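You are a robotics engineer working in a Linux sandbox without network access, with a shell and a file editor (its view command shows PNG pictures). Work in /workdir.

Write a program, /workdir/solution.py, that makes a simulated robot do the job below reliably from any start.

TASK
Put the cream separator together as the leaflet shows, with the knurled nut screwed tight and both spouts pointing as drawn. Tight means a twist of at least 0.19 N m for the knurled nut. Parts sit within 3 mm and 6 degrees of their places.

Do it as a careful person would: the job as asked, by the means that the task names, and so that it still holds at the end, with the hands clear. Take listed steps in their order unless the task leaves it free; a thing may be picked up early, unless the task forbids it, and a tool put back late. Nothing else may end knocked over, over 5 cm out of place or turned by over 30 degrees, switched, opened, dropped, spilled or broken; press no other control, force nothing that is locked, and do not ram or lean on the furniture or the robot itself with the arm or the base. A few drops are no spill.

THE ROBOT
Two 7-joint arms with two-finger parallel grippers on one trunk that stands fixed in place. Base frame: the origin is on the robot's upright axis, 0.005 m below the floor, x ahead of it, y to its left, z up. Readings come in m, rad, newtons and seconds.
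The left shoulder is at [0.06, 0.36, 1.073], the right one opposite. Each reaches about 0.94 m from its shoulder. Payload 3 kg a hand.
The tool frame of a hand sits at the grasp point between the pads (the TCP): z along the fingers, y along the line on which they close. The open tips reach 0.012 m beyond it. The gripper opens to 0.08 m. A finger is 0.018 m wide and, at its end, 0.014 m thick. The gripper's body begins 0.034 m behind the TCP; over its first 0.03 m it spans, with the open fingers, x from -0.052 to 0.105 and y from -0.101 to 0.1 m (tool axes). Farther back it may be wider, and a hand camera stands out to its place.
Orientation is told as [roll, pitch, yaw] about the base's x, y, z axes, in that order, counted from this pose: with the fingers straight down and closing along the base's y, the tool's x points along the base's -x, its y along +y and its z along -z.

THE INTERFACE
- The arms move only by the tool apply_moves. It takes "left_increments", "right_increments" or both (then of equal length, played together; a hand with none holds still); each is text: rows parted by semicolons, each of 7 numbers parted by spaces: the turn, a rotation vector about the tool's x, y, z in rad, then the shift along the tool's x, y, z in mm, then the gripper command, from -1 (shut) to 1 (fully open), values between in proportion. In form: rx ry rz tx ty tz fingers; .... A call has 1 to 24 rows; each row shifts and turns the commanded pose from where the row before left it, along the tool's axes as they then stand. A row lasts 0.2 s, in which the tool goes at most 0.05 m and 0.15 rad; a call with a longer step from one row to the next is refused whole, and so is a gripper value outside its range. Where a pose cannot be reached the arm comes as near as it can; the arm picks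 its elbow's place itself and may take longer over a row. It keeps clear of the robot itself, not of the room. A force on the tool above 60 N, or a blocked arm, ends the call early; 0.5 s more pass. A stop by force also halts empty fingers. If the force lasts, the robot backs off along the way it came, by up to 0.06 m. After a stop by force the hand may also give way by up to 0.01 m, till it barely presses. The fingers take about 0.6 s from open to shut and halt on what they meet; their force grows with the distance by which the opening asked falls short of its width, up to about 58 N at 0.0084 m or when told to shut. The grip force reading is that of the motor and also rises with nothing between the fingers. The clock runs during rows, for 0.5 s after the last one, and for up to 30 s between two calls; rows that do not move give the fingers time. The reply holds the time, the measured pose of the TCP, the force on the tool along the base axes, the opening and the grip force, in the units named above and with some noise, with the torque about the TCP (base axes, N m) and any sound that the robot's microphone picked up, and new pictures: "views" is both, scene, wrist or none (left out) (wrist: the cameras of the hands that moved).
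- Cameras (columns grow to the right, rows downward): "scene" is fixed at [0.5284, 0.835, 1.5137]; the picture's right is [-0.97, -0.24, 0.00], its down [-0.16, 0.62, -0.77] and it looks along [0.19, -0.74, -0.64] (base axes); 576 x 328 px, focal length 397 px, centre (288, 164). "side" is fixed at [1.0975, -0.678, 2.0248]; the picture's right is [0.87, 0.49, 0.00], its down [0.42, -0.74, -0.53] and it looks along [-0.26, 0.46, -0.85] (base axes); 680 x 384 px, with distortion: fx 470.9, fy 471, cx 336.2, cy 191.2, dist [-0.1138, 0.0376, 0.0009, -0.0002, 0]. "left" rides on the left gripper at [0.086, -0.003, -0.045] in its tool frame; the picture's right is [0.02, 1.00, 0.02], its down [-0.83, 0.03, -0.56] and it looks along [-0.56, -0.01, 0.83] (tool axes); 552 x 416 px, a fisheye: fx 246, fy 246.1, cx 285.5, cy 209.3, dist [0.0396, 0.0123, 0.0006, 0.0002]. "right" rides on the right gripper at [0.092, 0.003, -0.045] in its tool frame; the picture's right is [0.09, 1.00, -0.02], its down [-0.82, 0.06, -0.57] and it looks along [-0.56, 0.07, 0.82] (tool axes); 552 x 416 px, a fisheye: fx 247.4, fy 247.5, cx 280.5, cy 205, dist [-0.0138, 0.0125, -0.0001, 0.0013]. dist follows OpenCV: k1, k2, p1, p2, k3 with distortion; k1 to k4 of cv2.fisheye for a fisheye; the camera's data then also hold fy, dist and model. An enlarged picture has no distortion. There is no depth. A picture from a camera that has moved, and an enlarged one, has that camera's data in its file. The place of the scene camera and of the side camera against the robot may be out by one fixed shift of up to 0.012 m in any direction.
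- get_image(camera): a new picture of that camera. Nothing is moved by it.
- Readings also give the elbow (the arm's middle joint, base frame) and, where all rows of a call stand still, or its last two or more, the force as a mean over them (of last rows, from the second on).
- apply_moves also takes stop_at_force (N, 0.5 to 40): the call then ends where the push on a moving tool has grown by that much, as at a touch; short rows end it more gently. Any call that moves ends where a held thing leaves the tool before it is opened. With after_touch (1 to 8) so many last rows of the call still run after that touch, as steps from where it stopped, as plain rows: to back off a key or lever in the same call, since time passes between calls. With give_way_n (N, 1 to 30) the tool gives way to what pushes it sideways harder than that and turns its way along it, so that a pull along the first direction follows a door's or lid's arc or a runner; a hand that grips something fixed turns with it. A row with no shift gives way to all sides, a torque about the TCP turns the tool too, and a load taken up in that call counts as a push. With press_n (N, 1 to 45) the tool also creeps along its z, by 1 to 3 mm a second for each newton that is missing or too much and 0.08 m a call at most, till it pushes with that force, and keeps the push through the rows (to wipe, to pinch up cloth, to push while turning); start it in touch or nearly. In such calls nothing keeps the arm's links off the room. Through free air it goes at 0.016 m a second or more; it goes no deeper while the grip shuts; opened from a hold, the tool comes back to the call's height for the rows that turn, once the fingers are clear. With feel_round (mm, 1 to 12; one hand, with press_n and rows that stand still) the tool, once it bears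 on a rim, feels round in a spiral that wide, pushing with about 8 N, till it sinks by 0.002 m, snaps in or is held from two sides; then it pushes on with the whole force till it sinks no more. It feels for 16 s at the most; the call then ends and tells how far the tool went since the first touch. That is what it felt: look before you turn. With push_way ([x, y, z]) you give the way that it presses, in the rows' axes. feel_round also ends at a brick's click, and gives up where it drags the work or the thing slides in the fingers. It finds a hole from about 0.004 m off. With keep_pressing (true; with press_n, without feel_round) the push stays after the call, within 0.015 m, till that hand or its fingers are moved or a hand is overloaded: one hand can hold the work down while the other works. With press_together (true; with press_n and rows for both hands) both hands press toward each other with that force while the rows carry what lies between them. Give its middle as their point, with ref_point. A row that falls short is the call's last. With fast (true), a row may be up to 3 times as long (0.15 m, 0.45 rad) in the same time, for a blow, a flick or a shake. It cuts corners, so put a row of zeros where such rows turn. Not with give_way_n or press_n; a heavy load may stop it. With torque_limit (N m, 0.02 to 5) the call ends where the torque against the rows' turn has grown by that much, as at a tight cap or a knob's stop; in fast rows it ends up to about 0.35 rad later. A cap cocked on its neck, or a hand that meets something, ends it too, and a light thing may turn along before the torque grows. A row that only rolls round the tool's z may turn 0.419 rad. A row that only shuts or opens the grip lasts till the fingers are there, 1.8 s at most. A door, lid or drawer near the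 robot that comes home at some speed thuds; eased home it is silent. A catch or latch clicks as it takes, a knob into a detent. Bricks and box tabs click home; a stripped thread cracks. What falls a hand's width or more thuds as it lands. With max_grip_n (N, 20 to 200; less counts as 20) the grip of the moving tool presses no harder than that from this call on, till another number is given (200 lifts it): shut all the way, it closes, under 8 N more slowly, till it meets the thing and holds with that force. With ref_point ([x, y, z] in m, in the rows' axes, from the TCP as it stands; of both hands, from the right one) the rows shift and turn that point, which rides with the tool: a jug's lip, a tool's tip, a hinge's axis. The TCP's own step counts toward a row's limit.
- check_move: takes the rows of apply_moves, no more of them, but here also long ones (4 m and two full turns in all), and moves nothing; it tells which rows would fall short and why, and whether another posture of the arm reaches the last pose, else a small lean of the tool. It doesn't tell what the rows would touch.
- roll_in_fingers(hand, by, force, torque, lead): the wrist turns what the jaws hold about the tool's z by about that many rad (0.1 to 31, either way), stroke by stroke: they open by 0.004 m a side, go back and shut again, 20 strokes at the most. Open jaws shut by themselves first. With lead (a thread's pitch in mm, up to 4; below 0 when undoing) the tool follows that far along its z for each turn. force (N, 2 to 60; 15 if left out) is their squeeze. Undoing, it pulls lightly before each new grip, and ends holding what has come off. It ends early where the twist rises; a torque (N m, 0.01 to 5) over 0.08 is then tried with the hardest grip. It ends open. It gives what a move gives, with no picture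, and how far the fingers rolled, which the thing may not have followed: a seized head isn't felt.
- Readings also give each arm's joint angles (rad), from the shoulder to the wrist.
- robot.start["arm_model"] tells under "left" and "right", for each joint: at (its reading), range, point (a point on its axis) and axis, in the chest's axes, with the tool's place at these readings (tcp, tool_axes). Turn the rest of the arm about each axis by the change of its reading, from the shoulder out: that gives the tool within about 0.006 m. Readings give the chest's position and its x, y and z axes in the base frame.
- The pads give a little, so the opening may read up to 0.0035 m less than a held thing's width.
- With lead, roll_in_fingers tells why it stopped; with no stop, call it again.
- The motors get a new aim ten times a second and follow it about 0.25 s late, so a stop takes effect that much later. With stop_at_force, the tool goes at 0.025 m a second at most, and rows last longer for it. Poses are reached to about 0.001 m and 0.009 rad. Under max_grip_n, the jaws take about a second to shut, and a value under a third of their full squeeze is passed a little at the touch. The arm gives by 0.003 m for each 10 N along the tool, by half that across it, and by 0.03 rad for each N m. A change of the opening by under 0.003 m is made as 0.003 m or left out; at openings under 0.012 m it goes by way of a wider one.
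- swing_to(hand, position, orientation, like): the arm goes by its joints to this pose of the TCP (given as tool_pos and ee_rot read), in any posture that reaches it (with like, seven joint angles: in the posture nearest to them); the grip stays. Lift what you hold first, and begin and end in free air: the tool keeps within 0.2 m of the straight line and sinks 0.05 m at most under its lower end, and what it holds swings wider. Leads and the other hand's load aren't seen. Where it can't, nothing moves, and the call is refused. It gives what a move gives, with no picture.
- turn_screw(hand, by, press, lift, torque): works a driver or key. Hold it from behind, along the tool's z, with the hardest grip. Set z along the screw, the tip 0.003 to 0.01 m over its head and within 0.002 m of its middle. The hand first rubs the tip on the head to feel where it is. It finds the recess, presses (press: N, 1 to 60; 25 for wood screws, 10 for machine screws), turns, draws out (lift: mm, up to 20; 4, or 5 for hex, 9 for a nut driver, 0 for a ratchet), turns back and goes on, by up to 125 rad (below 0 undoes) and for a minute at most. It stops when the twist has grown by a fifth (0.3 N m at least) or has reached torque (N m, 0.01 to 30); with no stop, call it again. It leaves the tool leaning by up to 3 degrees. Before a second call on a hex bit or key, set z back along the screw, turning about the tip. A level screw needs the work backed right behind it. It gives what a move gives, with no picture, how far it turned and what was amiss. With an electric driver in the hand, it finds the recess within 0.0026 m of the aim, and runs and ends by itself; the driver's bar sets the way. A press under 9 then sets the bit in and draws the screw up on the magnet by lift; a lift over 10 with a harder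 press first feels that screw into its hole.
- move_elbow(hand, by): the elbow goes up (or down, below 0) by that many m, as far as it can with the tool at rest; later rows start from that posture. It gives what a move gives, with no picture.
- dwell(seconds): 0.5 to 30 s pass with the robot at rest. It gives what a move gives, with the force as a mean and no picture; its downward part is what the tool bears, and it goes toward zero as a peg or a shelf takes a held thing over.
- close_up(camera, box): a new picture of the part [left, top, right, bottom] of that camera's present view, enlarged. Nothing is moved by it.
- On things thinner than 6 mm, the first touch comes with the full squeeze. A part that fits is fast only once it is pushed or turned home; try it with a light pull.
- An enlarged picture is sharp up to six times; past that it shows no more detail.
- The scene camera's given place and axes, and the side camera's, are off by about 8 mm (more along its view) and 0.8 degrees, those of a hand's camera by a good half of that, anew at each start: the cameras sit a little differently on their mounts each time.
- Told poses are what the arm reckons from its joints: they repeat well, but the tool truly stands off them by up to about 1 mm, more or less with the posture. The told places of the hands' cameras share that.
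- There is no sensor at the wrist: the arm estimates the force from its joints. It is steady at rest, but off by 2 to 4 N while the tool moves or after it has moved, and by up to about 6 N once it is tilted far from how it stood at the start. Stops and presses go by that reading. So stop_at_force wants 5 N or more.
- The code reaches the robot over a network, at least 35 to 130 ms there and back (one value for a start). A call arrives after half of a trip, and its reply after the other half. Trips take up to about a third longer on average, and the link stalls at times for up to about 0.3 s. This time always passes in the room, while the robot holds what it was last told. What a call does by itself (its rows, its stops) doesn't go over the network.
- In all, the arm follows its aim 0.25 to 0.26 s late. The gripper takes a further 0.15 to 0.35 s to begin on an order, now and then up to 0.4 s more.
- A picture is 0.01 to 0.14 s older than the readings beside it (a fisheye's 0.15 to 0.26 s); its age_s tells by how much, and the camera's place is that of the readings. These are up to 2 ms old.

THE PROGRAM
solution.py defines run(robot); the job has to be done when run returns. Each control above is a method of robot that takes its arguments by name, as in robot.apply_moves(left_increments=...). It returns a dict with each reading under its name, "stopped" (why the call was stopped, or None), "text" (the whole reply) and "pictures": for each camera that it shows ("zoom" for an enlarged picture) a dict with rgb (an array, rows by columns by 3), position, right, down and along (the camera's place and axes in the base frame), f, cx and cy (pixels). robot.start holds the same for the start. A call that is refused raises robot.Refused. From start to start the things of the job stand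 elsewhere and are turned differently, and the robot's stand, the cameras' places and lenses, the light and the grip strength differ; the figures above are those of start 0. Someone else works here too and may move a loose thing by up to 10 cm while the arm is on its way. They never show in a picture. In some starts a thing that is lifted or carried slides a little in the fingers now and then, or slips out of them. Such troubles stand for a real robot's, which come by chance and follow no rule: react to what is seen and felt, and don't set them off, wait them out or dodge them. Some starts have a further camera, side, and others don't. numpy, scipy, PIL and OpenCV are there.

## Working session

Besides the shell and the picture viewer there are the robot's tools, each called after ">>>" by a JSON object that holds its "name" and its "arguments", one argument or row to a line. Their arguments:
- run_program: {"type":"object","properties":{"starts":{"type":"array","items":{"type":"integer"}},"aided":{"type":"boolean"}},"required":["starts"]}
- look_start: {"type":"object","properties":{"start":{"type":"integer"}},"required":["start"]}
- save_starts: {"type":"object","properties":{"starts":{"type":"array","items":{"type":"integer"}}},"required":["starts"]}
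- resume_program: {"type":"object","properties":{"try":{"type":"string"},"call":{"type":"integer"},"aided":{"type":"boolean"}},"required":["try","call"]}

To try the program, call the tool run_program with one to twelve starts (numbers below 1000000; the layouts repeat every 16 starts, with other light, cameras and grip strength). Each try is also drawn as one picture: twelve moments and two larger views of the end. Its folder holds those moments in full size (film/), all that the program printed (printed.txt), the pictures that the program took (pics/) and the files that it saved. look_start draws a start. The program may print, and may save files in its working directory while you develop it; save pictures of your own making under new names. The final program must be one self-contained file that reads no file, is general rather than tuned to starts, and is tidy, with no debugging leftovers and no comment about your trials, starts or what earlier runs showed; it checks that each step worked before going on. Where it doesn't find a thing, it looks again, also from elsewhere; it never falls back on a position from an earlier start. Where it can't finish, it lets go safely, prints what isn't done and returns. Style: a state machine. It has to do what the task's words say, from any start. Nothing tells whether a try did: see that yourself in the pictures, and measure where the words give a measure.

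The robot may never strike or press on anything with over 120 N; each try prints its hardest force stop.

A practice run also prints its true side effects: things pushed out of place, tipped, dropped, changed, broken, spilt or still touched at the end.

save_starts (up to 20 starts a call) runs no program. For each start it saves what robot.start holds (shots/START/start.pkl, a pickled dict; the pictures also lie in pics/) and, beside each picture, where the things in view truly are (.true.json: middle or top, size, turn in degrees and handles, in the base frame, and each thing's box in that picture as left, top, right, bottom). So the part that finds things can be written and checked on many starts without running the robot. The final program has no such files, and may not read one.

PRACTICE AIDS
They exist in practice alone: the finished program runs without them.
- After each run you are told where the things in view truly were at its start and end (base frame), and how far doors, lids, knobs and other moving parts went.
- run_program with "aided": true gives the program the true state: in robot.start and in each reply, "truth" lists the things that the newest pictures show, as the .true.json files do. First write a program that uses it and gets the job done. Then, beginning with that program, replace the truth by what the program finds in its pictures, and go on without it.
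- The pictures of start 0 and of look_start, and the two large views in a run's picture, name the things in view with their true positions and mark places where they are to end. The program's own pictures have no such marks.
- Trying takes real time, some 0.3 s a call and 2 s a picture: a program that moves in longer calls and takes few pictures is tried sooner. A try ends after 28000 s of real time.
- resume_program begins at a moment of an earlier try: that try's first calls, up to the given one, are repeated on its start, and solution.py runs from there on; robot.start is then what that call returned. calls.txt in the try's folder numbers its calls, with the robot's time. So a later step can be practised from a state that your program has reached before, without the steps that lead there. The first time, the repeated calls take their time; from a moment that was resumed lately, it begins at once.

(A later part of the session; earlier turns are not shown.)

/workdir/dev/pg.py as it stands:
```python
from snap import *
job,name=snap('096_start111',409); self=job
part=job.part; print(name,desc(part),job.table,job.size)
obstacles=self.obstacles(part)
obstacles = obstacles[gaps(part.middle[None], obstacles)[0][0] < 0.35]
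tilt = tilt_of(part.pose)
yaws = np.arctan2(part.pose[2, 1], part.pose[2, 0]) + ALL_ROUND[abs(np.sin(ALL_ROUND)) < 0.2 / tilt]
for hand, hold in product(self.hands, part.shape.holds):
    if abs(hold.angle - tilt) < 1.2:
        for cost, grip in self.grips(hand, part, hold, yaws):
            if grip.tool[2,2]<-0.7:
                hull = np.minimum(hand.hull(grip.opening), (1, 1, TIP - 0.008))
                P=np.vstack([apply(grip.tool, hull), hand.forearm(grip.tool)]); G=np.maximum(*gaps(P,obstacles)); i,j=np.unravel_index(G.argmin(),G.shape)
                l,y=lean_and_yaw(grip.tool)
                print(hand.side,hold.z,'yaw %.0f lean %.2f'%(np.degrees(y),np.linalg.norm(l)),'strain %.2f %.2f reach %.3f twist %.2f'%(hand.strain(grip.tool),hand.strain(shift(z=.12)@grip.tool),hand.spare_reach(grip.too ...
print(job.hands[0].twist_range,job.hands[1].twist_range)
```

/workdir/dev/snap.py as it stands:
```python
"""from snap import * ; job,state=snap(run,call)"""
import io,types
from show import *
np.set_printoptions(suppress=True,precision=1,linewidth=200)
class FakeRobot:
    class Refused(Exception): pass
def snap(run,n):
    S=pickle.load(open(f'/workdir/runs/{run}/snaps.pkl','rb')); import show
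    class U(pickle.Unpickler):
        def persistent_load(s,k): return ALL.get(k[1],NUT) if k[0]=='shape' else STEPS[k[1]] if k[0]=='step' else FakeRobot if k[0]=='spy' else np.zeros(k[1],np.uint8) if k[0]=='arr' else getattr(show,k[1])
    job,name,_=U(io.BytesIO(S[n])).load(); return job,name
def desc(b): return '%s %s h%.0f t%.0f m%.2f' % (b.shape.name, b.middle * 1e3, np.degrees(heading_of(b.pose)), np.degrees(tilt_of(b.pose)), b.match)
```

```bash
cd /workdir/dev && cat src/40_hand.py; grep -n "PLUG" -A8 src/20_shapes.py | head -60
```

```text
# ---------------------------------------------------------------------------------------------
# Moving
# ---------------------------------------------------------------------------------------------

class Setback(Exception):
    """A step didn't work out."""


class OutOfSight(Setback):
    """The hand can't bring its camera to bear on a place."""


FULL_REACH = 0.94                   # shoulder to fingertips
ARM_SPAN = 0.714                    # shoulder to wrist, just short of a stretched elbow
WRIST_BACK, WRIST_ASIDE = 0.207, 0.088      # the wrist's place, from the TCP
ARM_GIVE = 0.0003                   # for each newton, at the least
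REST_POSTURE = [-0.4, -0.5, 0.0, 2.3, 0.0, 1.3, -0.4]
WOUND_UP = 0.9                      # of the third joint; the first one then nears its limit
WIDE_OPEN = 0.08
PICTURE_AGE = 0.4                   # the arm has to stand still this long before a picture


def lean_and_yaw(tool):
    """Splits a tool pose into a turn about the upright and the lean that follows it."""
    axis = np.cross(-UP, tool[:3, 2])
    lean = unit(axis) * np.arctan2(np.linalg.norm(axis), -tool[2, 2])
    return lean, heading_of(turn(*-lean) @ tool @ FINGERS_DOWN)


def tool_pose(place, yaw=0.0, pitch=0.0):
    return standing(place, yaw) @ turn(y=pitch) @ FINGERS_DOWN


class Hand:
    def __init__(self, robot, side):
        self.robot, self.side = robot, side
        self.outward = 1 if side == "left" else -1
        self.read(robot.start)
        self.aim, self.jaw = self.pose, WIDE_OPEN
        self.lens = robot.start["pictures"][side]
        self.told_mount = self.mount = inverse(self.pose) @ camera_pose(self.lens)
        model = robot.start["arm_model"][side]
        self.shoulder = np.add(robot.start["chest position"], model["point"][0])
        self.twist_range = np.sort(np.sign(model["axis"][6][2]) * np.array(model["range"][6]))
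        self.rest = tool_pose((0.42, 0.52 * self.outward, 1.17))
        self.base = None            # the separator's base, as this arm measures it

    def read(self, reply):
        self.reply = reply
        self.pose = shift(*reply[f"{self.side}_tool_pos"])
        self.pose[:3, :3] = Rotation.from_euler("xyz", reply[f"{self.side}_ee_rot"]).as_matrix()
        self.pose = self.pose @ FINGERS_DOWN
        self.opening = reply[f"{self.side}_opening"]
        self.force = np.array(reply[f"{self.side}_wrist_force"])
        self.squeezing = self.opening > 0.0007 and reply[f"{self.side}_grip_force"] > 8
        self.winding = abs(reply[f"{self.side}_joint angles"][2])
        return reply

    @property
    def resting(self):
        return apart(self.aim, self.rest) < 0.02

    def bearing(self, place):
        return np.arctan2(place[1] - self.shoulder[1], place[0] - self.shoulder[0])

    def twist(self, tool):
        """About how far the last joint is turned at a pose."""
        middle = self.twist_range.mean()
        return middle + wrapped(lean_and_yaw(tool)[1] - self.bearing(place_of(tool)) - middle)

    def spare_reach(self, tool):
        x, y, z = apply(inverse(tool), self.shoulder)
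        return ARM_SPAN - np.hypot(np.hypot(x, y) - WRIST_ASIDE, z + WRIST_BACK)

    def drawn_in(self, tool):
        """The pose, shifted toward the shoulder if the arm is too short for it."""
        short = 1.2 * min(0.0, self.spare_reach(tool))
        return shift(*apply(turn(z=self.bearing(place_of(tool))), (short, 0, 0))) @ tool

    def strain(self, tool):
        """0 for an easy pose, rising toward the arm's limits, and infinite beyond them."""
        reach = self.spare_reach(tool)
        twist = np.ptp(self.twist_range) / 2 - abs(self.twist(tool) - self.twist_range.mean()) - 0.2
        if reach < 0 or twist < 0:
            return np.inf
        return max(0, 1 - reach / 0.02) ** 2 + 0.5 * max(0, 1 - twist / 0.3)

    def way_to(self, goal):
        """Poses from here to the goal, turning the way that the last joint allows."""
        ends = [np.r_[place_of(tool), lean_and_yaw(tool)[0],
                      self.twist(tool) + self.bearing(place_of(tool))] for tool in (self.aim, goal)]
        change = ends[1] - ends[0]
        count = int(max(np.linalg.norm(change[:2]) / 0.025, np.linalg.norm(change[3:]) / 0.12)) + 2
        return [shift(*at[:3]) @ turn(*at[3:6]) @ turn(z=at[6]) @ FINGERS_DOWN
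                for at in np.linspace(*ends, count)]

    def move(self, *goals, pace=0.045, spin=0.14, **options):
        """Goes through the poses in straight lines. Tells whether it did so without a stop."""
        poses = [self.aim]
        for goal in goals:
            start, step = poses[-1], inverse(poses[-1]) @ goal
            count = int(max(np.linalg.norm(place_of(step)) / pace,
                            np.linalg.norm(turn_of(step)) / spin)) + 1
            poses += [between(start, goal, (i + 1) / count) for i in range(count)]
        for first in range(0, len(poses) - 1, 24):
            leg = poses[first:first + 25]
            rows = [[*turn_of(step), *place_of(step) / MM, 2 * self.jaw / WIDE_OPEN - 1]
                    for step in (inverse(a) @ b for a, b in zip(leg, leg[1:]))]
            text = "; ".join(" ".join(f"{value:.5f}" for value in row) for row in rows)
            self.read(self.robot.apply_moves(**{f"{self.side}_increments": text}, **options))
            if self.reply["stopped"] or "out of reach" in self.reply["text"]:
                self.aim = self.nearest_on(leg)
                return False
            self.aim = leg[-1]
        return True

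    def unwind(self):
        """Long travel turns the first and third joints against each other; this turns them back."""
        self.read(self.robot.swing_to(hand=self.side, position=place_of(self.rest).tolist(),
                                      orientation=[0.0, 0.0, 0.0], like=REST_POSTURE))
        self.aim = self.pose if self.reply["stopped"] else self.rest

    def nearest_on(self, poses):
        """Where along the poses a stopped move has left the commanded pose."""
        def gap(pose):
            miss = inverse(pose) @ self.pose
            return np.hypot(np.linalg.norm(place_of(miss)), 0.1 * np.linalg.norm(turn_of(miss)))

        nearest = min((between(a, b, share) for a, b in zip(poses, poses[1:])
                       for share in np.linspace(0, 1, 21)), key=gap)
        return nearest if gap(nearest) < 0.004 else self.pose

    def settle(self, goal, point=(0, 0, 0), within=0.35 * MM, side=None):
        """Moves in free air till a point of the tool is where the goal pose has it.

        The joints stick in very short moves, so each try takes a run-up from above and aside.
        """
        if side is None:
            side = apply(turn(z=self.bearing(place_of(goal))), (0, 1, 0))
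        run_up = shift(*0.004 * (side + UP)) @ goal
        for share in (1.0, 0.7, 0.7, 0.7, 0.0):
            if not self.move(run_up, run_up, goal, pace=0.02) and self.reply["stopped"]:
                raise Setback(f"the {self.side} arm was stopped on its way")
            error = apply(self.pose, point) - apply(goal, point)
            twist = turn_of(self.pose @ inverse(goal))
            twist *= abs(twist) > 0.007
            if np.linalg.norm(error * (1, 1, 0.5)) < within and not twist.any():
                break
            self.aim = nudged(self.aim, share * np.r_[error, twist], apply(goal, point))

    def feel_to(self, goal, force=6.0, pace=0.004):
        """Goes to the goal gently. Tells whether it got there without touching anything."""
        return self.move(goal, pace=pace, stop_at_force=force)

    def feel_round(self):
        """Presses down lightly and goes round in a small spiral, till the held part sinks."""
        down = (self.aim[:3, :3].T @ -UP).tolist()
        self.move(*[self.aim] * 8, press_n=10, push_way=down, feel_round=3)
        self.ease()

    def push_down(self, force, most):
        """Pushes step by step, till the force is reached or the tool has sunk by the most."""
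        lowest = self.pose[2, 3] - most
        for _ in range(30):
            step = min(0.7 * ARM_GIVE * (force - self.force[2]), self.pose[2, 3] - lowest)
            if step < 0 or not self.move(shift(z=-max(step, 0.002)) @ self.aim, pace=0.003):
                break
        self.ease()

    def ease(self):
        """Takes a downward push off without lifting the tool."""
        for _ in range(6):
            if self.force[2] > 4:
                self.move(shift(z=ARM_GIVE * self.force[2]) @ self.aim)
        self.aim = self.pose

    def coax(self, point, place):
        """Edges a point of the tool sideways till it is over the place, or till it is resisted."""
        for _ in range(8):
            miss = (place - apply(self.pose, point))[:2]
            if np.linalg.norm(miss) < 0.5 * MM or np.linalg.norm(self.force[:2]) > 10:
                break
            self.move(shift(*0.7 * miss) @ self.aim)

    def rise(self, by):
        return self.feel_to(shift(z=by) @ self.aim, 25, 0.005)

    def set_jaw(self, opening, **options):
        self.jaw = float(np.clip(opening, 0, WIDE_OPEN))
        self.move(self.aim, **options)

    def viewpoint(self, target, distance, yaw, pitch, aside):
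        """The tool pose from which the camera has the target that far ahead and aside."""
        tool = tool_pose((0, 0, 0), yaw, pitch)
        return shift(*(target - apply(tool @ self.mount, (aside, 0, distance)))) @ tool

    def look(self, target=None, radius=None):
        """A picture: the whole view, or an enlarged one of a ball round the target."""
        time.sleep(PICTURE_AGE)
        if target is None:
            picture = self.robot.get_image(camera=self.side)["pictures"][self.side]
        else:
            seen = apply(inverse(self.pose @ self.mount), target)
            half = max(42, self.lens["f"] * np.arctan2(radius, np.linalg.norm(seen)))
            size = np.array(self.lens["rgb"].shape[1::-1])
            centre = np.clip(lens_pixels(self.lens, seen), half, size - half)
            box = [int(edge) for edge in (*(centre - half), *(centre + half))]
            picture = self.robot.close_up(camera=self.side, box=box)["pictures"]["zoom"]
        tool = camera_pose(picture) @ inverse(self.told_mount)
        return View(picture, tool, self.mount, self.opening)

    def hull(self, opening, spacing=(0.015, 0.012, 0.04)):
        """Points on the underside and the sides of the hand, in the tool frame."""
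        camera = place_of(self.told_mount)
        boxes = finger_boxes(opening) + [
            ((-0.032, -0.035, -0.105), (0.06, 0.035, -0.078)),
            ((-0.053, -0.017, -0.08), (-0.03, 0.017, -0.044)),
            (camera + (-0.016, -0.015, -0.035), camera + (0.026, 0.015, 0.004)),
            ((-0.06, -0.09, -0.2), (0.06, 0.09, -0.105))]
        return np.vstack([grid(*map(np.linspace, low, high, (np.subtract(high, low) // spacing).astype(int) + 2))
                          for low, high in boxes])

    def forearm(self, tool):
        """Points under the wrist and the forearm, in the base frame."""
        toward = unit(apply(inverse(tool), self.shoulder) * (1, 1, 0))
        wrist = apply(tool, toward * WRIST_ASIDE - UP * WRIST_BACK)
        frame = standing(wrist, self.bearing(wrist)) @ turn(y=0.2)
        return apply(frame, grid(np.arange(-0.2, 0.05, 0.04), (-0.07, 0, 0.07), (-0.06,)))

    def room(self, tool, opening, obstacles):
        """The arm's least gap to the obstacles; the fingertips may come right down on one."""
        hull = np.minimum(self.hull(opening), (1, 1, TIP - 0.008))
        return clearance(np.vstack([apply(tool, hull), self.forearm(tool)]), obstacles)


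def columns(body):
    """Upright columns that cover a body, as rows of x, y, radius and the height of the top."""
    shape = body.shape
    if tilt_of(body.pose) > 0.3:
        return [[*body.middle[:2], body.extent, body.top]]
    spots = [(0, r, z) for r, z in shape.profile
             if not any(r2 >= r and z2 >= z and (r2, z2) != (r, z) for r2, z2 in shape.profile)]
    for low, high in shape.boxes:
        top = high[2] if shape is PLUG else high[2] + 10
        spots += [(x, high[1] + 2, top) for x in np.linspace(low[0] + 6, high[0] - 6, 5)]
    return [[*apply(body.drawing, (x, 0, z))[:2], r * body.size, apply(body.drawing, (x, 0, z))[2]]
            for x, r, z in spots]


def gaps(points, obstacles):
    """For each point and column: how far the point is beside it, and how far above it."""
    beside = np.hypot(points[:, None, 0] - obstacles[:, 0], points[:, None, 1] - obstacles[:, 1])
    return beside - obstacles[:, 2], points[:, None, 2] - obstacles[:, 3]


def clearance(points, obstacles):
    return np.maximum(*gaps(points, obstacles)).min()


def clear_of(points, bodies, gap=0.003):
    """Whether the points can be come at from above, past the bodies."""
    return all(clearance(points, np.array(columns(body))) > gap for body in bodies)


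208:BASE, BOWL, RING, DISC, TOP_DISC, HOOD, NUT, MILK, CREAM, CHAMBER, FLOAT, TANK, PLUG = make_shapes()
209-BOLTS = Shape("bolt heads", "grey", BASE.profile, [circle(4.6, 7, y=y) for y in (-77, 77)], (30, 66),
210-              period=np.pi)
211-PLAN = Shape("leaflet's view from above", "red", [(0, 0), (86.5, 0), (0, 0.1)],
212-             [circle(86.5, 0), circle(81.5, 0),
213-              *(line((x, 0, 0), (x, y, 0)) for x in (-6.7, 6.7) for y in (-20, 20))],
214-             (3, 0), period=np.pi)
215-
216-
```

```bash
cd /workdir/dev && sed -n 1,207p src/20_shapes.py | grep -n -i "plug" -B1 -A9 | head -60; sed -n 216,308p src/20_shapes.py; sed -n 936,1005p src/50_job.py
```

```text
198-              (68, 30), [Hold(56, 3.5, 83.5), skirt], rim=(82, 78)),
199:        Shape("tap plug", "red",
200-              [(0, 0), (4.5, 0), (5.8, 2), (5.8, 26), (9.4, 26), (9.4, 30), (4.8, 31), (4.8, 68),
201-               (0, 68)],
202-              [*rounded_box(*handle, 3), line((0, 0, 32), (0, 0, 65), 4.8), circle(9.4, 30),
203-               circle(9.4, 26.2), line((0, 0, 4), (0, 0, 24), 5.8), circle(5.85, 2.2)],
204-              (3, 82), [Hold(64, 12), lying(42, 9.6), lying(11, 11.6)], [handle], np.pi, 0.375),
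205-    ]
206-
207-

@dataclass(eq=False)
class Body:
    """A shape at a pose; size is the length in metres of one millimetre of its drawing."""
    shape: Shape
    pose: np.ndarray
    size: float
    match: float = 0.0              # how well the pictures bore it out, up to about 1

    @property
    def drawing(self):
        """Takes points of the drawing to the base frame."""
        return self.pose @ np.diag([self.size] * 3 + [1.0])

    @property
    def middle(self):
        return apply(self.drawing, UP * self.shape.height / 2)

    @property
    def radius(self):
        return self.shape.radius * self.size

    @property
    def extent(self):
        return self.shape.extent * self.size

    @property
    def hull(self):
        """Points that span it, in its own frame."""
        return self.shape.hull * self.size

    @property
    def points(self):
        return apply(self.pose, self.hull)

    @property
    def bottom(self):
        return self.points[:, 2].min()

    @property
    def top(self):
        return self.points[:, 2].max()

    def at(self, pose, match=0.0):
        return Body(self.shape, pose, self.size, match)

    def centred(self, place):
        return self.at(shift(*place - self.middle) @ self.pose)

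    def straightened(self):
        return self.at(standing(self.middle, heading_of(self.pose))).centred(self.middle)

    def hides(self, points, eye):
        """Which of the points it hides from the eye."""
        to_drawing = inverse(self.drawing)
        points, eye = apply(to_drawing, points), apply(to_drawing, eye)
        rays = unit(eye - points)
        reach = np.hypot(self.shape.extent, self.shape.height / 2)
        nearest = ((UP * self.shape.height / 2 - points) * rays).sum(1)
        along = np.maximum(nearest[:, None] + steps(reach, 0.8), 0.0)
        return self.shape.contains(points[:, None] + along[..., None] * rays[:, None]).any(1)

    def share_hidden(self, eye, others):
        """How much of its face the other bodies hide from the eye."""
        face = apply(self.drawing, circle(*self.shape.face)[::2, :3])
        return np.mean(np.any([other.hides(face, eye) for other in others], 0))


def finger_edges():
    """The edges of the wide open fingers that the hand's camera sees, in the tool frame."""
    ends = [((8.33, 49.47, -4.5), (8.33, 49.47, 8)), ((8.33, 54.36, -4.5), (8.33, 54.36, 7)),
            ((8.93, 56.2, -7), (10, 64.4, -21)), ((10, 66.47, -24), (10, 66.47, -32)),
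            ((-8.33, 41, -5.66), (-8.33, 47, -5.66)), ((7.32, 41, 10.8), (7.32, 53, 10.8)),
            ((-8.93, 48.47, -7), (-10, 55.9, -20))]
    return [line(*np.multiply(pair, (1, side, 1))) for pair in ends for side in (-1, 1)]


FINGERS = Shape("fingers", "grey", [(0, 0), (70, 0), (0, 0.1)], finger_edges(), (0, 0))
TIP = 0.0123                        # the fingertips stand this far beyond the TCP


def finger_boxes(opening):
    """The fingers and the gripper's body, as (low corner, high corner) in the tool frame."""
    boxes = [((-0.022, -0.103, -0.105), (0.022, 0.103, -0.034))]
    for side in (-1, 1):
        for inner, outer, back, front in ((0, 0.0145, -0.006, TIP), (0.009, 0.021, -0.016, -0.005),
                                          (0.011, 0.028, -0.036, -0.015)):
            near, far = sorted(side * (opening / 2 + y) for y in (inner, outer))
            half = 0.009 if inner == 0 else 0.011
            boxes.append(((-half, near, back), (half, far, front)))
    return boxes


        return self.check

    def free_spots(self, obstacles):
        """Poses on the table that have room for the held part, first those in reach of both arms."""
        part, grip, hand = self.part, self.grip, self.hand
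        spots = grid(np.arange(0.5, 0.9, 0.02), steps(0.5, 0.02), (self.table,))
        spots = spots[self.table_top.find_simplex(spots[:, :2]) >= 0]
        room = gaps(spots, obstacles)[0].min(1) - part.radius
        distance = np.max([np.linalg.norm(spots - hand.shoulder, axis=1) for hand in self.hands], 0)
        ranking = np.argsort(distance - 3 * np.minimum(room, 0.06))
        points = np.vstack([hand.hull(grip.opening), apply(grip.held, part.hull)])
        now = heading_of(hand.pose @ grip.held)
        for spot, off in product(spots[ranking[room[ranking] > 0.015]], sorted(steps(3, 0.5), key=abs)):
            tool = standing(spot, now + off) @ inverse(grip.held)
            if hand.strain(tool) < 0.5 and clearance(apply(tool, points), obstacles) > 0.01:
                yield standing(spot, now + off)

    def set_down(self):
        """Stands the held part on the table; if there is room, clear of all that is yet to be built."""
        part, grip, hand = self.part, self.grip, self.hand
        finished = [*self.built[0].pose[:2, 3], 133 * self.size, self.table + 0.27]
        obstacles = self.obstacles()[1:]
        spot = next(chain(self.free_spots(np.vstack([obstacles, finished])), self.free_spots(obstacles)), None)
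        if spot is None:
            raise Setback(f"there is no free spot for the {part.shape.name}")
        tool = spot @ inverse(grip.held)
        self.travel(shift(z=0.025) @ tool)
        hand.feel_to(shift(z=-0.003) @ tool)
        self.release(grip.opening)
        hand.rise(0.05)
        part.pose = spot
        self.loose.append(part)
        return self.again(self.choose)

    def recover(self):
        """After a setback: gets the hand clear and decides where to take the job up again."""
        hand = self.hand
        if self.grip and self.grip.shut and not self.holding:
            self.part.pose, self.grip.shut = self.grip.hand.pose @ self.grip.held, False
        if self.grip and not self.holding:
            hand.set_jaw(max(hand.jaw, self.grip.opening))
        hand.rise(np.clip(self.table + 0.33 - hand.pose[2, 3], 0.0, 0.08))
        if self.holding:
            return self.carry if self.setbacks % 3 or self.grip.hold.angle else self.set_down
        if self.hands[0].base is None:
            return self.find_base
        if not self.drawn:
            return self.read_leaflet
        if self.hands[1].base is None:
            return self.measure_base
        if not self.todo:
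            return self.review
        due = self.part and self.part.shape is self.step.shape
        return self.look_for if due and self.setbacks % 3 else self.survey

    def finish(self):
        for shape in [step.shape for step in self.todo] or self.to_review:
            print(f"Not done: the {shape.name} wasn't seen to sit as drawn.")
        if self.holding and not self.grip.hold.angle:
            with suppress(Setback):
                self.set_down()
        if self.holding:
            self.hand.feel_to(shift(z=self.table - self.hand.aim[2, 3]) @ self.hand.aim)
            self.release(self.grip.opening)
        self.use(self.hand)
        self.travel(self.hand.rest)


def run(robot):
    Assembly(robot).run()
```

```bash
cd /workdir/dev && python3 pg.py; ls /workdir/runs | tail -8; ls /workdir/runs/096_start111
```

```text
choose tap plug [ 766.1 -116.4  755. ] h124 t94 m0.58 0.7459192583365404 0.001030899499039645
right 42 yaw 34 lean 0.31 strain 0.00 0.00 reach 0.094 twist 0.25 room -0.010 [-22. 103. -34.] [ 708.7   53.3   87.6 1014.7]
right 42 yaw 34 lean 0.23 strain 0.00 0.00 reach 0.084 twist 0.25 room -0.011 [-22. 103. -34.] [ 708.7   53.3   87.6 1014.7]
right 42 yaw 34 lean 0.16 strain 0.00 0.00 reach 0.072 twist 0.25 room -0.012 [-22. 103. -34.] [ 708.7   53.3   87.6 1014.7]
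right 42 yaw 34 lean 0.08 strain 0.00 0.00 reach 0.060 twist 0.25 room -0.013 [-22. 103. -34.] [ 708.7   53.3   87.6 1014.7]
right 42 yaw 34 lean 0.01 strain 0.00 0.00 reach 0.046 twist 0.25 room -0.014 [-22. 103. -34.] [ 708.7   53.3   87.6 1014.7]
right 42 yaw 34 lean 0.07 strain 0.00 0.00 reach 0.032 twist 0.25 room -0.016 [ -22.  103. -105.] [ 708.7   53.3   87.6 1014.7]
right 42 yaw 34 lean 0.14 strain 0.02 0.00 reach 0.017 twist 0.25 room -0.017 [ -22.  103. -105.] [ 708.7   53.3   87.6 1014.7]
right 42 yaw 34 lean 0.22 strain 0.80 0.41 reach 0.002 twist 0.25 room -0.017 [ -22.  103. -105.] [ 708.7   53.3   87.6 1014.7]
right 42 yaw 34 lean 0.29 strain inf inf reach -0.014 twist 0.25 room -0.017 [-22.  103.  -69.5] [ 708.7   53.3   87.6 1014.7]
right 42 yaw 34 lean 0.37 strain inf inf reach -0.030 twist 0.25 room -0.017 [  -7.3  103.  -105. ] [ 708.7   53.3   87.6 1014.7]
right 42 yaw 34 lean 0.44 strain inf inf reach -0.046 twist 0.25 room -0.017 [-22.  103.  -69.5] [ 708.7   53.3   87.6 1014.7]
right 11 yaw 34 lean 0.31 strain 0.00 0.00 reach 0.125 twist 0.26 room -0.006 [  7.3 103.  -69.5] [656.1 -57.4  13.4 892.1]
right 11 yaw 34 lean 0.23 strain 0.00 0.00 reach 0.114 twist 0.26 room -0.006 [ 22. 103. -34.] [656.1 -57.4  13.4 892.1]
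right 11 yaw 34 lean 0.16 strain 0.00 0.00 reach 0.103 twist 0.26 room -0.006 [ 22. 103. -34.] [656.1 -57.4  13.4 892.1]
right 11 yaw 34 lean 0.08 strain 0.00 0.00 reach 0.091 twist 0.26 room -0.006 [ 22.  103.  -69.5] [656.1 -57.4  13.4 892.1]
right 11 yaw 34 lean 0.01 strain 0.00 0.00 reach 0.077 twist 0.26 room -0.004 [  22.  103. -105.] [656.1 -57.4  13.4 892.1]
right 11 yaw 34 lean 0.07 strain 0.00 0.00 reach 0.063 twist 0.26 room -0.004 [ -60.   90. -200.] [ 708.7   53.3   87.6 1014.7]
right 11 yaw 34 lean 0.14 strain 0.00 0.00 reach 0.048 twist 0.26 room -0.007 [ -22.  103. -105.] [ 708.7   53.3   87.6 1014.7]
right 11 yaw 34 lean 0.22 strain 0.00 0.00 reach 0.033 twist 0.26 room -0.011 [ -22.  103. -105.] [ 708.7   53.3   87.6 1014.7]
right 11 yaw 34 lean 0.29 strain 0.02 0.00 reach 0.017 twist 0.26 room -0.013 [ -22.  103. -105.] [ 708.7   53.3   87.6 1014.7]
right 11 yaw 34 lean 0.37 strain 0.87 0.53 reach 0.001 twist 0.26 room -0.015 [ -22.  103. -105.] [ 708.7   53.3   87.6 1014.7]
right 11 yaw 34 lean 0.44 strain inf inf reach -0.015 twist 0.26 room -0.017 [ -22.  103. -105.] [ 708.7   53.3   87.6 1014.7]
left 42 yaw 34 lean 0.31 strain inf inf reach -0.039 twist 1.18 room -0.010 [-22. 103. -34.] [ 708.7   53.3   87.6 1014.7]
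left 42 yaw 34 lean 0.23 strain inf inf reach -0.042 twist 1.18 room -0.017 [  -9.2  155.8 -146.4] [ 708.7   53.3   87.6 1014.7]
left 42 yaw 34 lean 0.16 strain inf inf reach -0.047 twist 1.18 room -0.027 [  -9.9  155.7 -149.4] [ 708.7   53.3   87.6 1014.7]
left 42 yaw 34 lean 0.08 strain inf inf reach -0.052 twist 1.18 room -0.038 [ -10.6  155.5 -152.6] [ 708.7   53.3   87.6 1014.7]
left 42 yaw 34 lean 0.01 strain inf inf reach -0.057 twist 1.18 room -0.049 [ -11.2  155.3 -155.9] [ 708.7   53.3   87.6 1014.7]
left 42 yaw 34 lean 0.07 strain inf inf reach -0.063 twist 1.18 room -0.060 [ -11.8  155.2 -159.3] [ 708.7   53.3   87.6 1014.7]
left 42 yaw 34 lean 0.14 strain inf inf reach -0.069 twist 1.18 room -0.068 [ -12.3  155.1 -162.8] [ 708.7   53.3   87.6 1014.7]
left 42 yaw 34 lean 0.22 strain inf inf reach -0.075 twist 1.18 room -0.069 [ -12.8  155.1 -166.4] [ 708.7   53.3   87.6 1014.7]
left 42 yaw 34 lean 0.29 strain inf inf reach -0.082 twist 1.18 room -0.071 [   5.7  190.3 -172.6] [ 708.7   53.3   87.6 1014.7]
left 42 yaw 34 lean 0.37 strain inf inf reach -0.090 twist 1.18 room -0.066 [   6.   190.1 -174.6] [ 708.7   53.3   87.6 1014.7]
left 42 yaw 34 lean 0.44 strain inf inf reach -0.097 twist 1.18 room -0.057 [   6.2  189.9 -176.6] [ 708.7   53.3   87.6 1014.7]
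left 11 yaw 34 lean 0.31 strain inf inf reach -0.028 twist 1.21 room -0.006 [  7.3 103.  -69.5] [656.1 -57.4  13.4 892.1]
left 11 yaw 34 lean 0.23 strain inf inf reach -0.032 twist 1.21 room -0.006 [ 22. 103. -34.] [656.1 -57.4  13.4 892.1]
left 11 yaw 34 lean 0.16 strain inf inf reach -0.036 twist 1.21 room -0.006 [ 22. 103. -34.] [656.1 -57.4  13.4 892.1]
left 11 yaw 34 lean 0.08 strain inf inf reach -0.040 twist 1.21 room -0.013 [ -16.1  154.9 -152.4] [ 708.7   53.3   87.6 1014.7]
left 11 yaw 34 lean 0.01 strain inf inf reach -0.045 twist 1.21 room -0.024 [ -16.7  154.8 -155.9] [ 708.7   53.3   87.6 1014.7]
left 11 yaw 34 lean 0.07 strain inf inf reach -0.051 twist 1.21 room -0.036 [ -17.1  154.8 -159.5] [ 708.7   53.3   87.6 1014.7]
left 11 yaw 34 lean 0.14 strain inf inf reach -0.056 twist 1.21 room -0.048 [ -17.5  154.8 -163.2] [ 708.7   53.3   87.6 1014.7]
left 11 yaw 34 lean 0.22 strain inf inf reach -0.062 twist 1.21 room -0.059 [ -17.9  154.9 -167. ] [ 708.7   53.3   87.6 1014.7]
left 11 yaw 34 lean 0.29 strain inf inf reach -0.069 twist 1.21 room -0.067 [ -18.1  155.  -170.8] [ 708.7   53.3   87.6 1014.7]
left 11 yaw 34 lean 0.37 strain inf inf reach -0.075 twist 1.21 room -0.069 [ -18.3  155.1 -174.6] [ 708.7   53.3   87.6 1014.7]
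left 11 yaw 34 lean 0.44 strain inf inf reach -0.082 twist 1.21 room -0.070 [   0.6  190.4 -178.1] [ 708.7   53.3   87.6 1014.7]
[-2.1  3.6] [-3.6  2.1]
095_start100
095_start105
096_start100
096_start105
096_start108
096_start109
096_start110
096_start111
calls.txt
film
film.png
joints.pkl
log.txt
pics
printed.txt
snaps.pkl
solution.py
views.pkl
```

```bash
cd /workdir/dev && sed -n 286,328p src/50_job.py; grep -n "class Hold" -A12 src/20_shapes.py; grep -n "def lying" -A4 src/20_shapes.py; grep -n '"base"' -A8 src/20_shapes.py; cat debug.py | head -120
```

```text
    def overview(self, hand, x, y):
        """A picture of the table round a spot, always from the same place."""
        self.use(hand)
        spot = np.array([x, y, self.table + 0.03])
        return self.view_of(spot, 0.48, 0.21, -hand.bearing(spot), 1.04 - 1.15 * x)

    def survey(self):
        """Looks the table over and notes where each loose part stands."""
        wanted, found = [step.shape for step in self.todo], []
        for hand in sorted(self.hands, key=lambda hand: hand is not self.hand):
            for x, y in np.multiply(SURVEY_SPOTS, (1, hand.outward)) - (0, 0.02):
                view = self.overview(hand, x, y)
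                self.first_seen.setdefault((hand, x, y), deepcopy(view))
                for shape in dict.fromkeys(wanted):
                    guess = Body(shape, shift(x, y, self.table + LEVELS.get(shape, 0) * self.size), self.size)
                    found += candidates(view, upright(guess), 0.22, 8 if shape in LEVELS else 2, self.built)
        known, self.loose = self.loose, []

        def doubt(body):
            return -body.match - any(old.shape is body.shape and apart(old.pose, body.pose) < 0.005 for old in known)

        for body in sorted(found, key=doubt):
            if body.shape in wanted and body.match > SEEN and stands_free(body, self.loose):
                with suppress(OutOfSight):
                    seen = body if body.match > SURE else self.confirm([body])
                    if seen.match > FOUND:
                        wanted.remove(seen.shape)
                        self.loose.append(seen)
        return self.map_board if self.rails is None else self.choose

    def map_board(self):
        """Tells from the parts on the drying board where it is, with its pegs and rails."""
        discs = [place_of(body.pose) for body in self.loose if body.shape is DISC]
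        if len(discs) < 2:
            raise Setback("the drying board wasn't found")
        self.rails = np.median([np.arctan2(b[1] - a[1], b[0] - a[0])
                                for a, b in product(discs, discs) if b[1] > a[1]])
        self.table_top = Delaunay([body.middle[:2] for body in self.built + self.loose])
        for body in self.loose:
            for x, y, radius, top in SUPPORTS.get(body.shape, ()):
                place = apply(standing(body.middle, self.rails), np.array([x, y, 0]) * self.size)
                self.fixtures.append([*place[:2], radius * self.size, self.table + top * self.size])
        return self.choose
41:class Hold:
42-    """Where the fingers take a part."""
43-    z: float                        # the fingertips' place along its axis
44-    width: float
45-    radius: float = 0.0             # above 0: too wide for the jaws, taken by its wall
46-    angle: float = 0.0              # from where the hand comes: 0 is from the part's top
47-
48-
49-def lying(z, width):
50-    return Hold(z, width, 0.0, np.pi / 2)
51-
52-
53-def upturned(z, width, radius=0.0):
49:def lying(z, width):
50-    return Hold(z, width, 0.0, np.pi / 2)
51-
52-
53-def upturned(z, width, radius=0.0):
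143:        Shape("base", "red",
144-              [(0, 0), (70, 0), (70, 8), (63, 14), *base_lip, (49, 66), (12, 66), (12, 70.5),
145-               (5, 72), (5, 84), (3, 88), (0, 88)],
146-              [*base_rim, circle(49, 66), circle(12, 70.5), circle(70, 8), circle(70, 0)], (30, 66)),
147-        Shape("bowl bottom", "grey",
148-              [(0, 0), (33, 0), (33, 17.4), (29.9, 17.4), (29.9, 8.4), (24, 8.4), (14, 21), (10, 21),
149-               (10, 72.4), (8.8, 74), (5.8, 74), (5.8, 30), (0, 30)],
150-              [circle(5.8, 74), circle(8.8, 74), circle(33, 17.4), circle(29.9, 17.4),
151-               circle(24, 8.4), line((0, 0, 26), (0, 0, 70), 10)],


# ======================= development layer =======================
import pickle, time, traceback
np.set_printoptions(suppress=True, precision=1, linewidth=200)
LOG = []; JOINTS = []
def log(*a): LOG.append(' '.join(str(x) for x in a))
class Spy:
    def __init__(s, robot): s.r = robot; s.start = robot.start; s.Refused = robot.Refused; s.n = 0; s.truth = list(robot.start.get('truth') or []); s.last = []; s.clock = 0
    def __getattr__(s, name):
        def call(**kw):
            s.n += 1
            r = getattr(s.r, name)(**kw)
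            s.clock = r.get('clock', s.clock)
            if 'left_joint angles' in r: JOINTS.append([s.n, *r['left_joint angles'], *r['right_joint angles'], *r['left_tool_pos'], *r['right_tool_pos']])
            if r.get('pictures'): s.last = r.get('truth') or []
            extra = [l for l in r['text'].split('\n') if not l.startswith(('clock', 'left_', 'right_', 'chest', 'left joints', 'right joints')) and 'of its own' not in l and 'stops so far' not in l and l.strip()]
            side = kw.get('hand') or ('left' if 'left_increments' in kw else 'right' if 'right_increments' in kw else None)
            opts = {k: v for k, v in kw.items() if 'increments' not in k}
            if side and (extra or opts or VERBOSE):
                log('      #%d %s' % (s.n, name if name != 'apply_moves' else ''), opts, np.array(r[side + '_tool_pos']) * 1e3, 'F', r[side + '_wrist_force'], 'Tz', r[side + '_torque'][2], 'o', r[side + '_opening'], r[side + '_grip_force'],
                    ' | '.join(extra).replace('the force on the tool changed by as much as was asked; the commanded pose now lies on the row\'s line, as far along as the tool got', 'touch'))
            elif extra and name == 'dwell': log('      #%d dwell' % s.n, extra)
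            return r
        return call
def desc(b): return '%s %s h%.1f t%.1f m%.2f' % (b.shape.name, place_of(b.pose) * 1e3, np.degrees(heading_of(b.pose)), np.degrees(tilt_of(b.pose)), b.match)
def true(spy, b):
    c = [t for t in spy.last if t['name'] == b.shape.name]
    if not c: return ''
    t = min(c, key=lambda t: np.linalg.norm(np.array(t['centre']) - b.middle)); C = np.array(t['centre'])
    if 'spout' in t['name']: C = C - 33.8 * b.size * np.array([np.cos(np.radians(t['yaw'])), np.sin(np.radians(t['yaw'])), b.pose[2, 0]])
    return 'TRUE-seen %s yaw %s tilt %s z %s' % ((C - b.middle) * 1e3, t.get('yaw'), t.get('tilt'), t.get('foot_top_z', t.get('top_z')))
VIEWS = []; SNAPS = {}; CUR = {}
_look = Hand.look
def look(self, *a, **k):
    v = _look(self, *a, **k); job = CUR['job']
    v.rec = dict(n=self.robot.n, picture=dict(v.picture, rgb=None), tool=v.tool, mount=self.mount, opening=self.opening, side=self.side, state=CUR['state'], truth=self.robot.last, size=job.size, table=job.table, fits=[],
                 built=[(b.shape.name, b.pose.copy()) for b in job.built], part=job.part and (job.part.shape.name, job.part.pose.copy()), held=job.grip and job.grip.held.copy())
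    VIEWS.append(v.rec); return v
Hand.look = look
_refine = refine
def refine(views, body, leeway, others=(), *a, **k):
    b = _refine(views, body, leeway, others, *a, **k)
    for v in views:
        if hasattr(v, 'rec'): v.rec['fits'].append((b.shape.name, b.pose.copy(), b.size, b.match, [(o.shape.name, o.pose.copy()) for o in others]))
    if not CUR.get('quiet') and CUR['state'] not in ('survey', 'find_base', 'look_for', 'measure_base') and (CUR['state'] != 'read_leaflet' or a and len(a[0]) == 4): log('    fit#%d' % CUR['job'].robot.n, len(views), desc(b), true(CUR['job'].robot, b))
    return b
_hunt = hunt
def hunt(views, body, leeway, frame, others=()):
    if CUR.get('quiet'): return _hunt(views, body, leeway, frame, others)
    view = views[-1]; CUR['quiet'] = 1; b = _hunt(views, body, leeway, frame, others); CUR['quiet'] = 0
    view.rec['fits'][-6:] = [(b.shape.name, b.pose.copy(), b.size, b.match, [(o.shape.name, o.pose.copy()) for o in others])]
    log('    fit#%d' % CUR['job'].robot.n, 1, desc(b), true(CUR['job'].robot, b)); return b
_locate = locate
def locate(views, guesses, others=()):
    CUR['quiet'] = 1; b = _locate(views, guesses, others); CUR['quiet'] = 0
    for v in views: v.rec['fits'] = [(b.shape.name, b.pose.copy(), b.size, b.match, [])]
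    log('    locate#%d' % CUR['job'].robot.n, len(guesses), 'first %.2f' % guesses[0].match, desc(b), true(CUR['job'].robot, b)); return b
_cal = calibrate
def calibrate(sightings, mount, base):
    m, b, e = _cal(sightings, mount, base)
    log('    cal', place_of(inverse(mount) @ m) * 1e3, turn_of(inverse(mount) @ m) * 1e3, place_of(b.pose) * 1e3, 's %.4f err %.2f' % (b.size * 1e3, e), np.array([100 * x.match for _, x in sightings], int)); return m, b, e
ALL = {s.name: s for s in globals().copy().values() if isinstance(s, Shape)}
class P(pickle.Pickler):
    def persistent_id(s, o):
        if isinstance(o, Shape): return ('shape', o.name)
        if isinstance(o, Step): return ('step', STEPS.index(o))
        if isinstance(o, Spy): return ('spy', 0)
        if isinstance(o, np.ndarray) and o.size > 50000: return ('arr', o.shape)
def run(robot):
    import io, base64
    spy = Spy(robot); t0 = time.time()
    if RESUME:
        class U(pickle.Unpickler):
            def persistent_load(s, k): return ALL[k[1]] if k[0] == 'shape' else STEPS[k[1]] if k[0] == 'step' else spy if k[0] == 'spy' else np.zeros(k[1], np.uint8) if k[0] == 'arr' else globals()[k[1]]
        job, name, spy.n = U(io.BytesIO(base64.b64decode(RESUME))).load()
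    else:
        job = Assembly(spy); name = None
        T = {t['name']: t for t in spy.truth}
        if 'drying board' in T: log('true scale %.3f table %.3f' % (T['drying board']['size'][0] / .3, T['drying board']['foot_top_z'][0]))
    CUR['job'] = job; CUR['name'] = name
    adv = Assembly.advance
    class P2(P):
        def persistent_id(s, o): return ('cls', o.__name__) if isinstance(o, type) and globals().get(o.__name__) is o else P.persistent_id(s, o)
    def dump(self, name):
        f = io.BytesIO(); P2(f).dump((self, name, spy.n)); SNAPS.setdefault(spy.n, f.getvalue())
    CUR['dump'] = dump
    def advance(self, state):
        CUR['state'] = state.__name__
        if SKIP and state.__name__ == 'choose': self.todo = [s for s in self.todo if s.shape not in eval(SKIP)]
        dump(self, state.__name__)
        if STOP and eval(STOP, globals(), dict(job=self, state=state.__name__, done=len(STEPS) - len(self.todo))): return None
        open('log.txt', 'w').write('\n'.join(LOG) + '\n'); import resource
        log('@%d t%.0f r%.0f/%dMB %s %s %s' % (spy.n, spy.clock, time.time() - t0, resource.getrusage(0).ru_maxrss / 1e3, state.__name__, self.todo[0].shape.name if self.todo else '', self.hand.side))
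        nxt = adv(self, state)
        if state.__name__ == 'read_leaflet': log('    drawn', np.degrees(list(self.drawn.values())))
        if state.__name__ == 'look_for' and self.part: log('    ', desc(self.part), true(spy, self.part))
        if state.__name__ == 'survey':
            spy.last, keep = spy.truth, spy.last
            for b in self.loose: log('    ', desc(b), true(spy, b))
        if state.__name__ == 'find_base' and self.built: log('    ', desc(self.built[0]), self.size)
        if state.__name__ == 'measure_base': log('    heading %.1f' % np.degrees(self.heading))
        if state.__name__ == 'choose' and self.grip and self.todo and self.part and nxt == self.approach:
            g = self.grip; l, y = lean_and_yaw(g.tool)
            log('    grip', self.part.shape.name, g.hand.side, 'yaw %.0f lean %.2f reach %.3f room %.3f' % (np.degrees(y), np.linalg.norm(l), g.hand.spare_reach(g.tool), g.hand.room(g.tool, g.opening, self.obstacles(self.part)[1:])))
        if state.__name__ == 'take': CUR['held'] = self.grip.held.copy()
        if state.__name__ == 'line_up' and 'held' in CUR:
            log('    in hand: shift', (place_of(self.grip.held) - place_of(CUR['held'])) * 1e3, 'turn', np.degrees(turn_of(self.grip.held @ inverse(CUR['held']))))
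        return nxt
    Assembly.advance = advance
    import builtins
    globals()['print'] = lambda *a, **k: (log('PRINT', *a), builtins.print(*a, **k))
    try:
        if 'experiment' in globals(): CUR['state'] = 'exp'; experiment(job, spy)
        elif name:
            state = getattr(job, name)
            while state: state = job.advance(state)
        else: job.run()
    except Exception: log(traceback.format_exc()); builtins.print(traceback.format_exc()[-700:])
    builtins.print('done %d, real %.0f s' % (len(STEPS) - len(job.todo), time.time() - t0))
```

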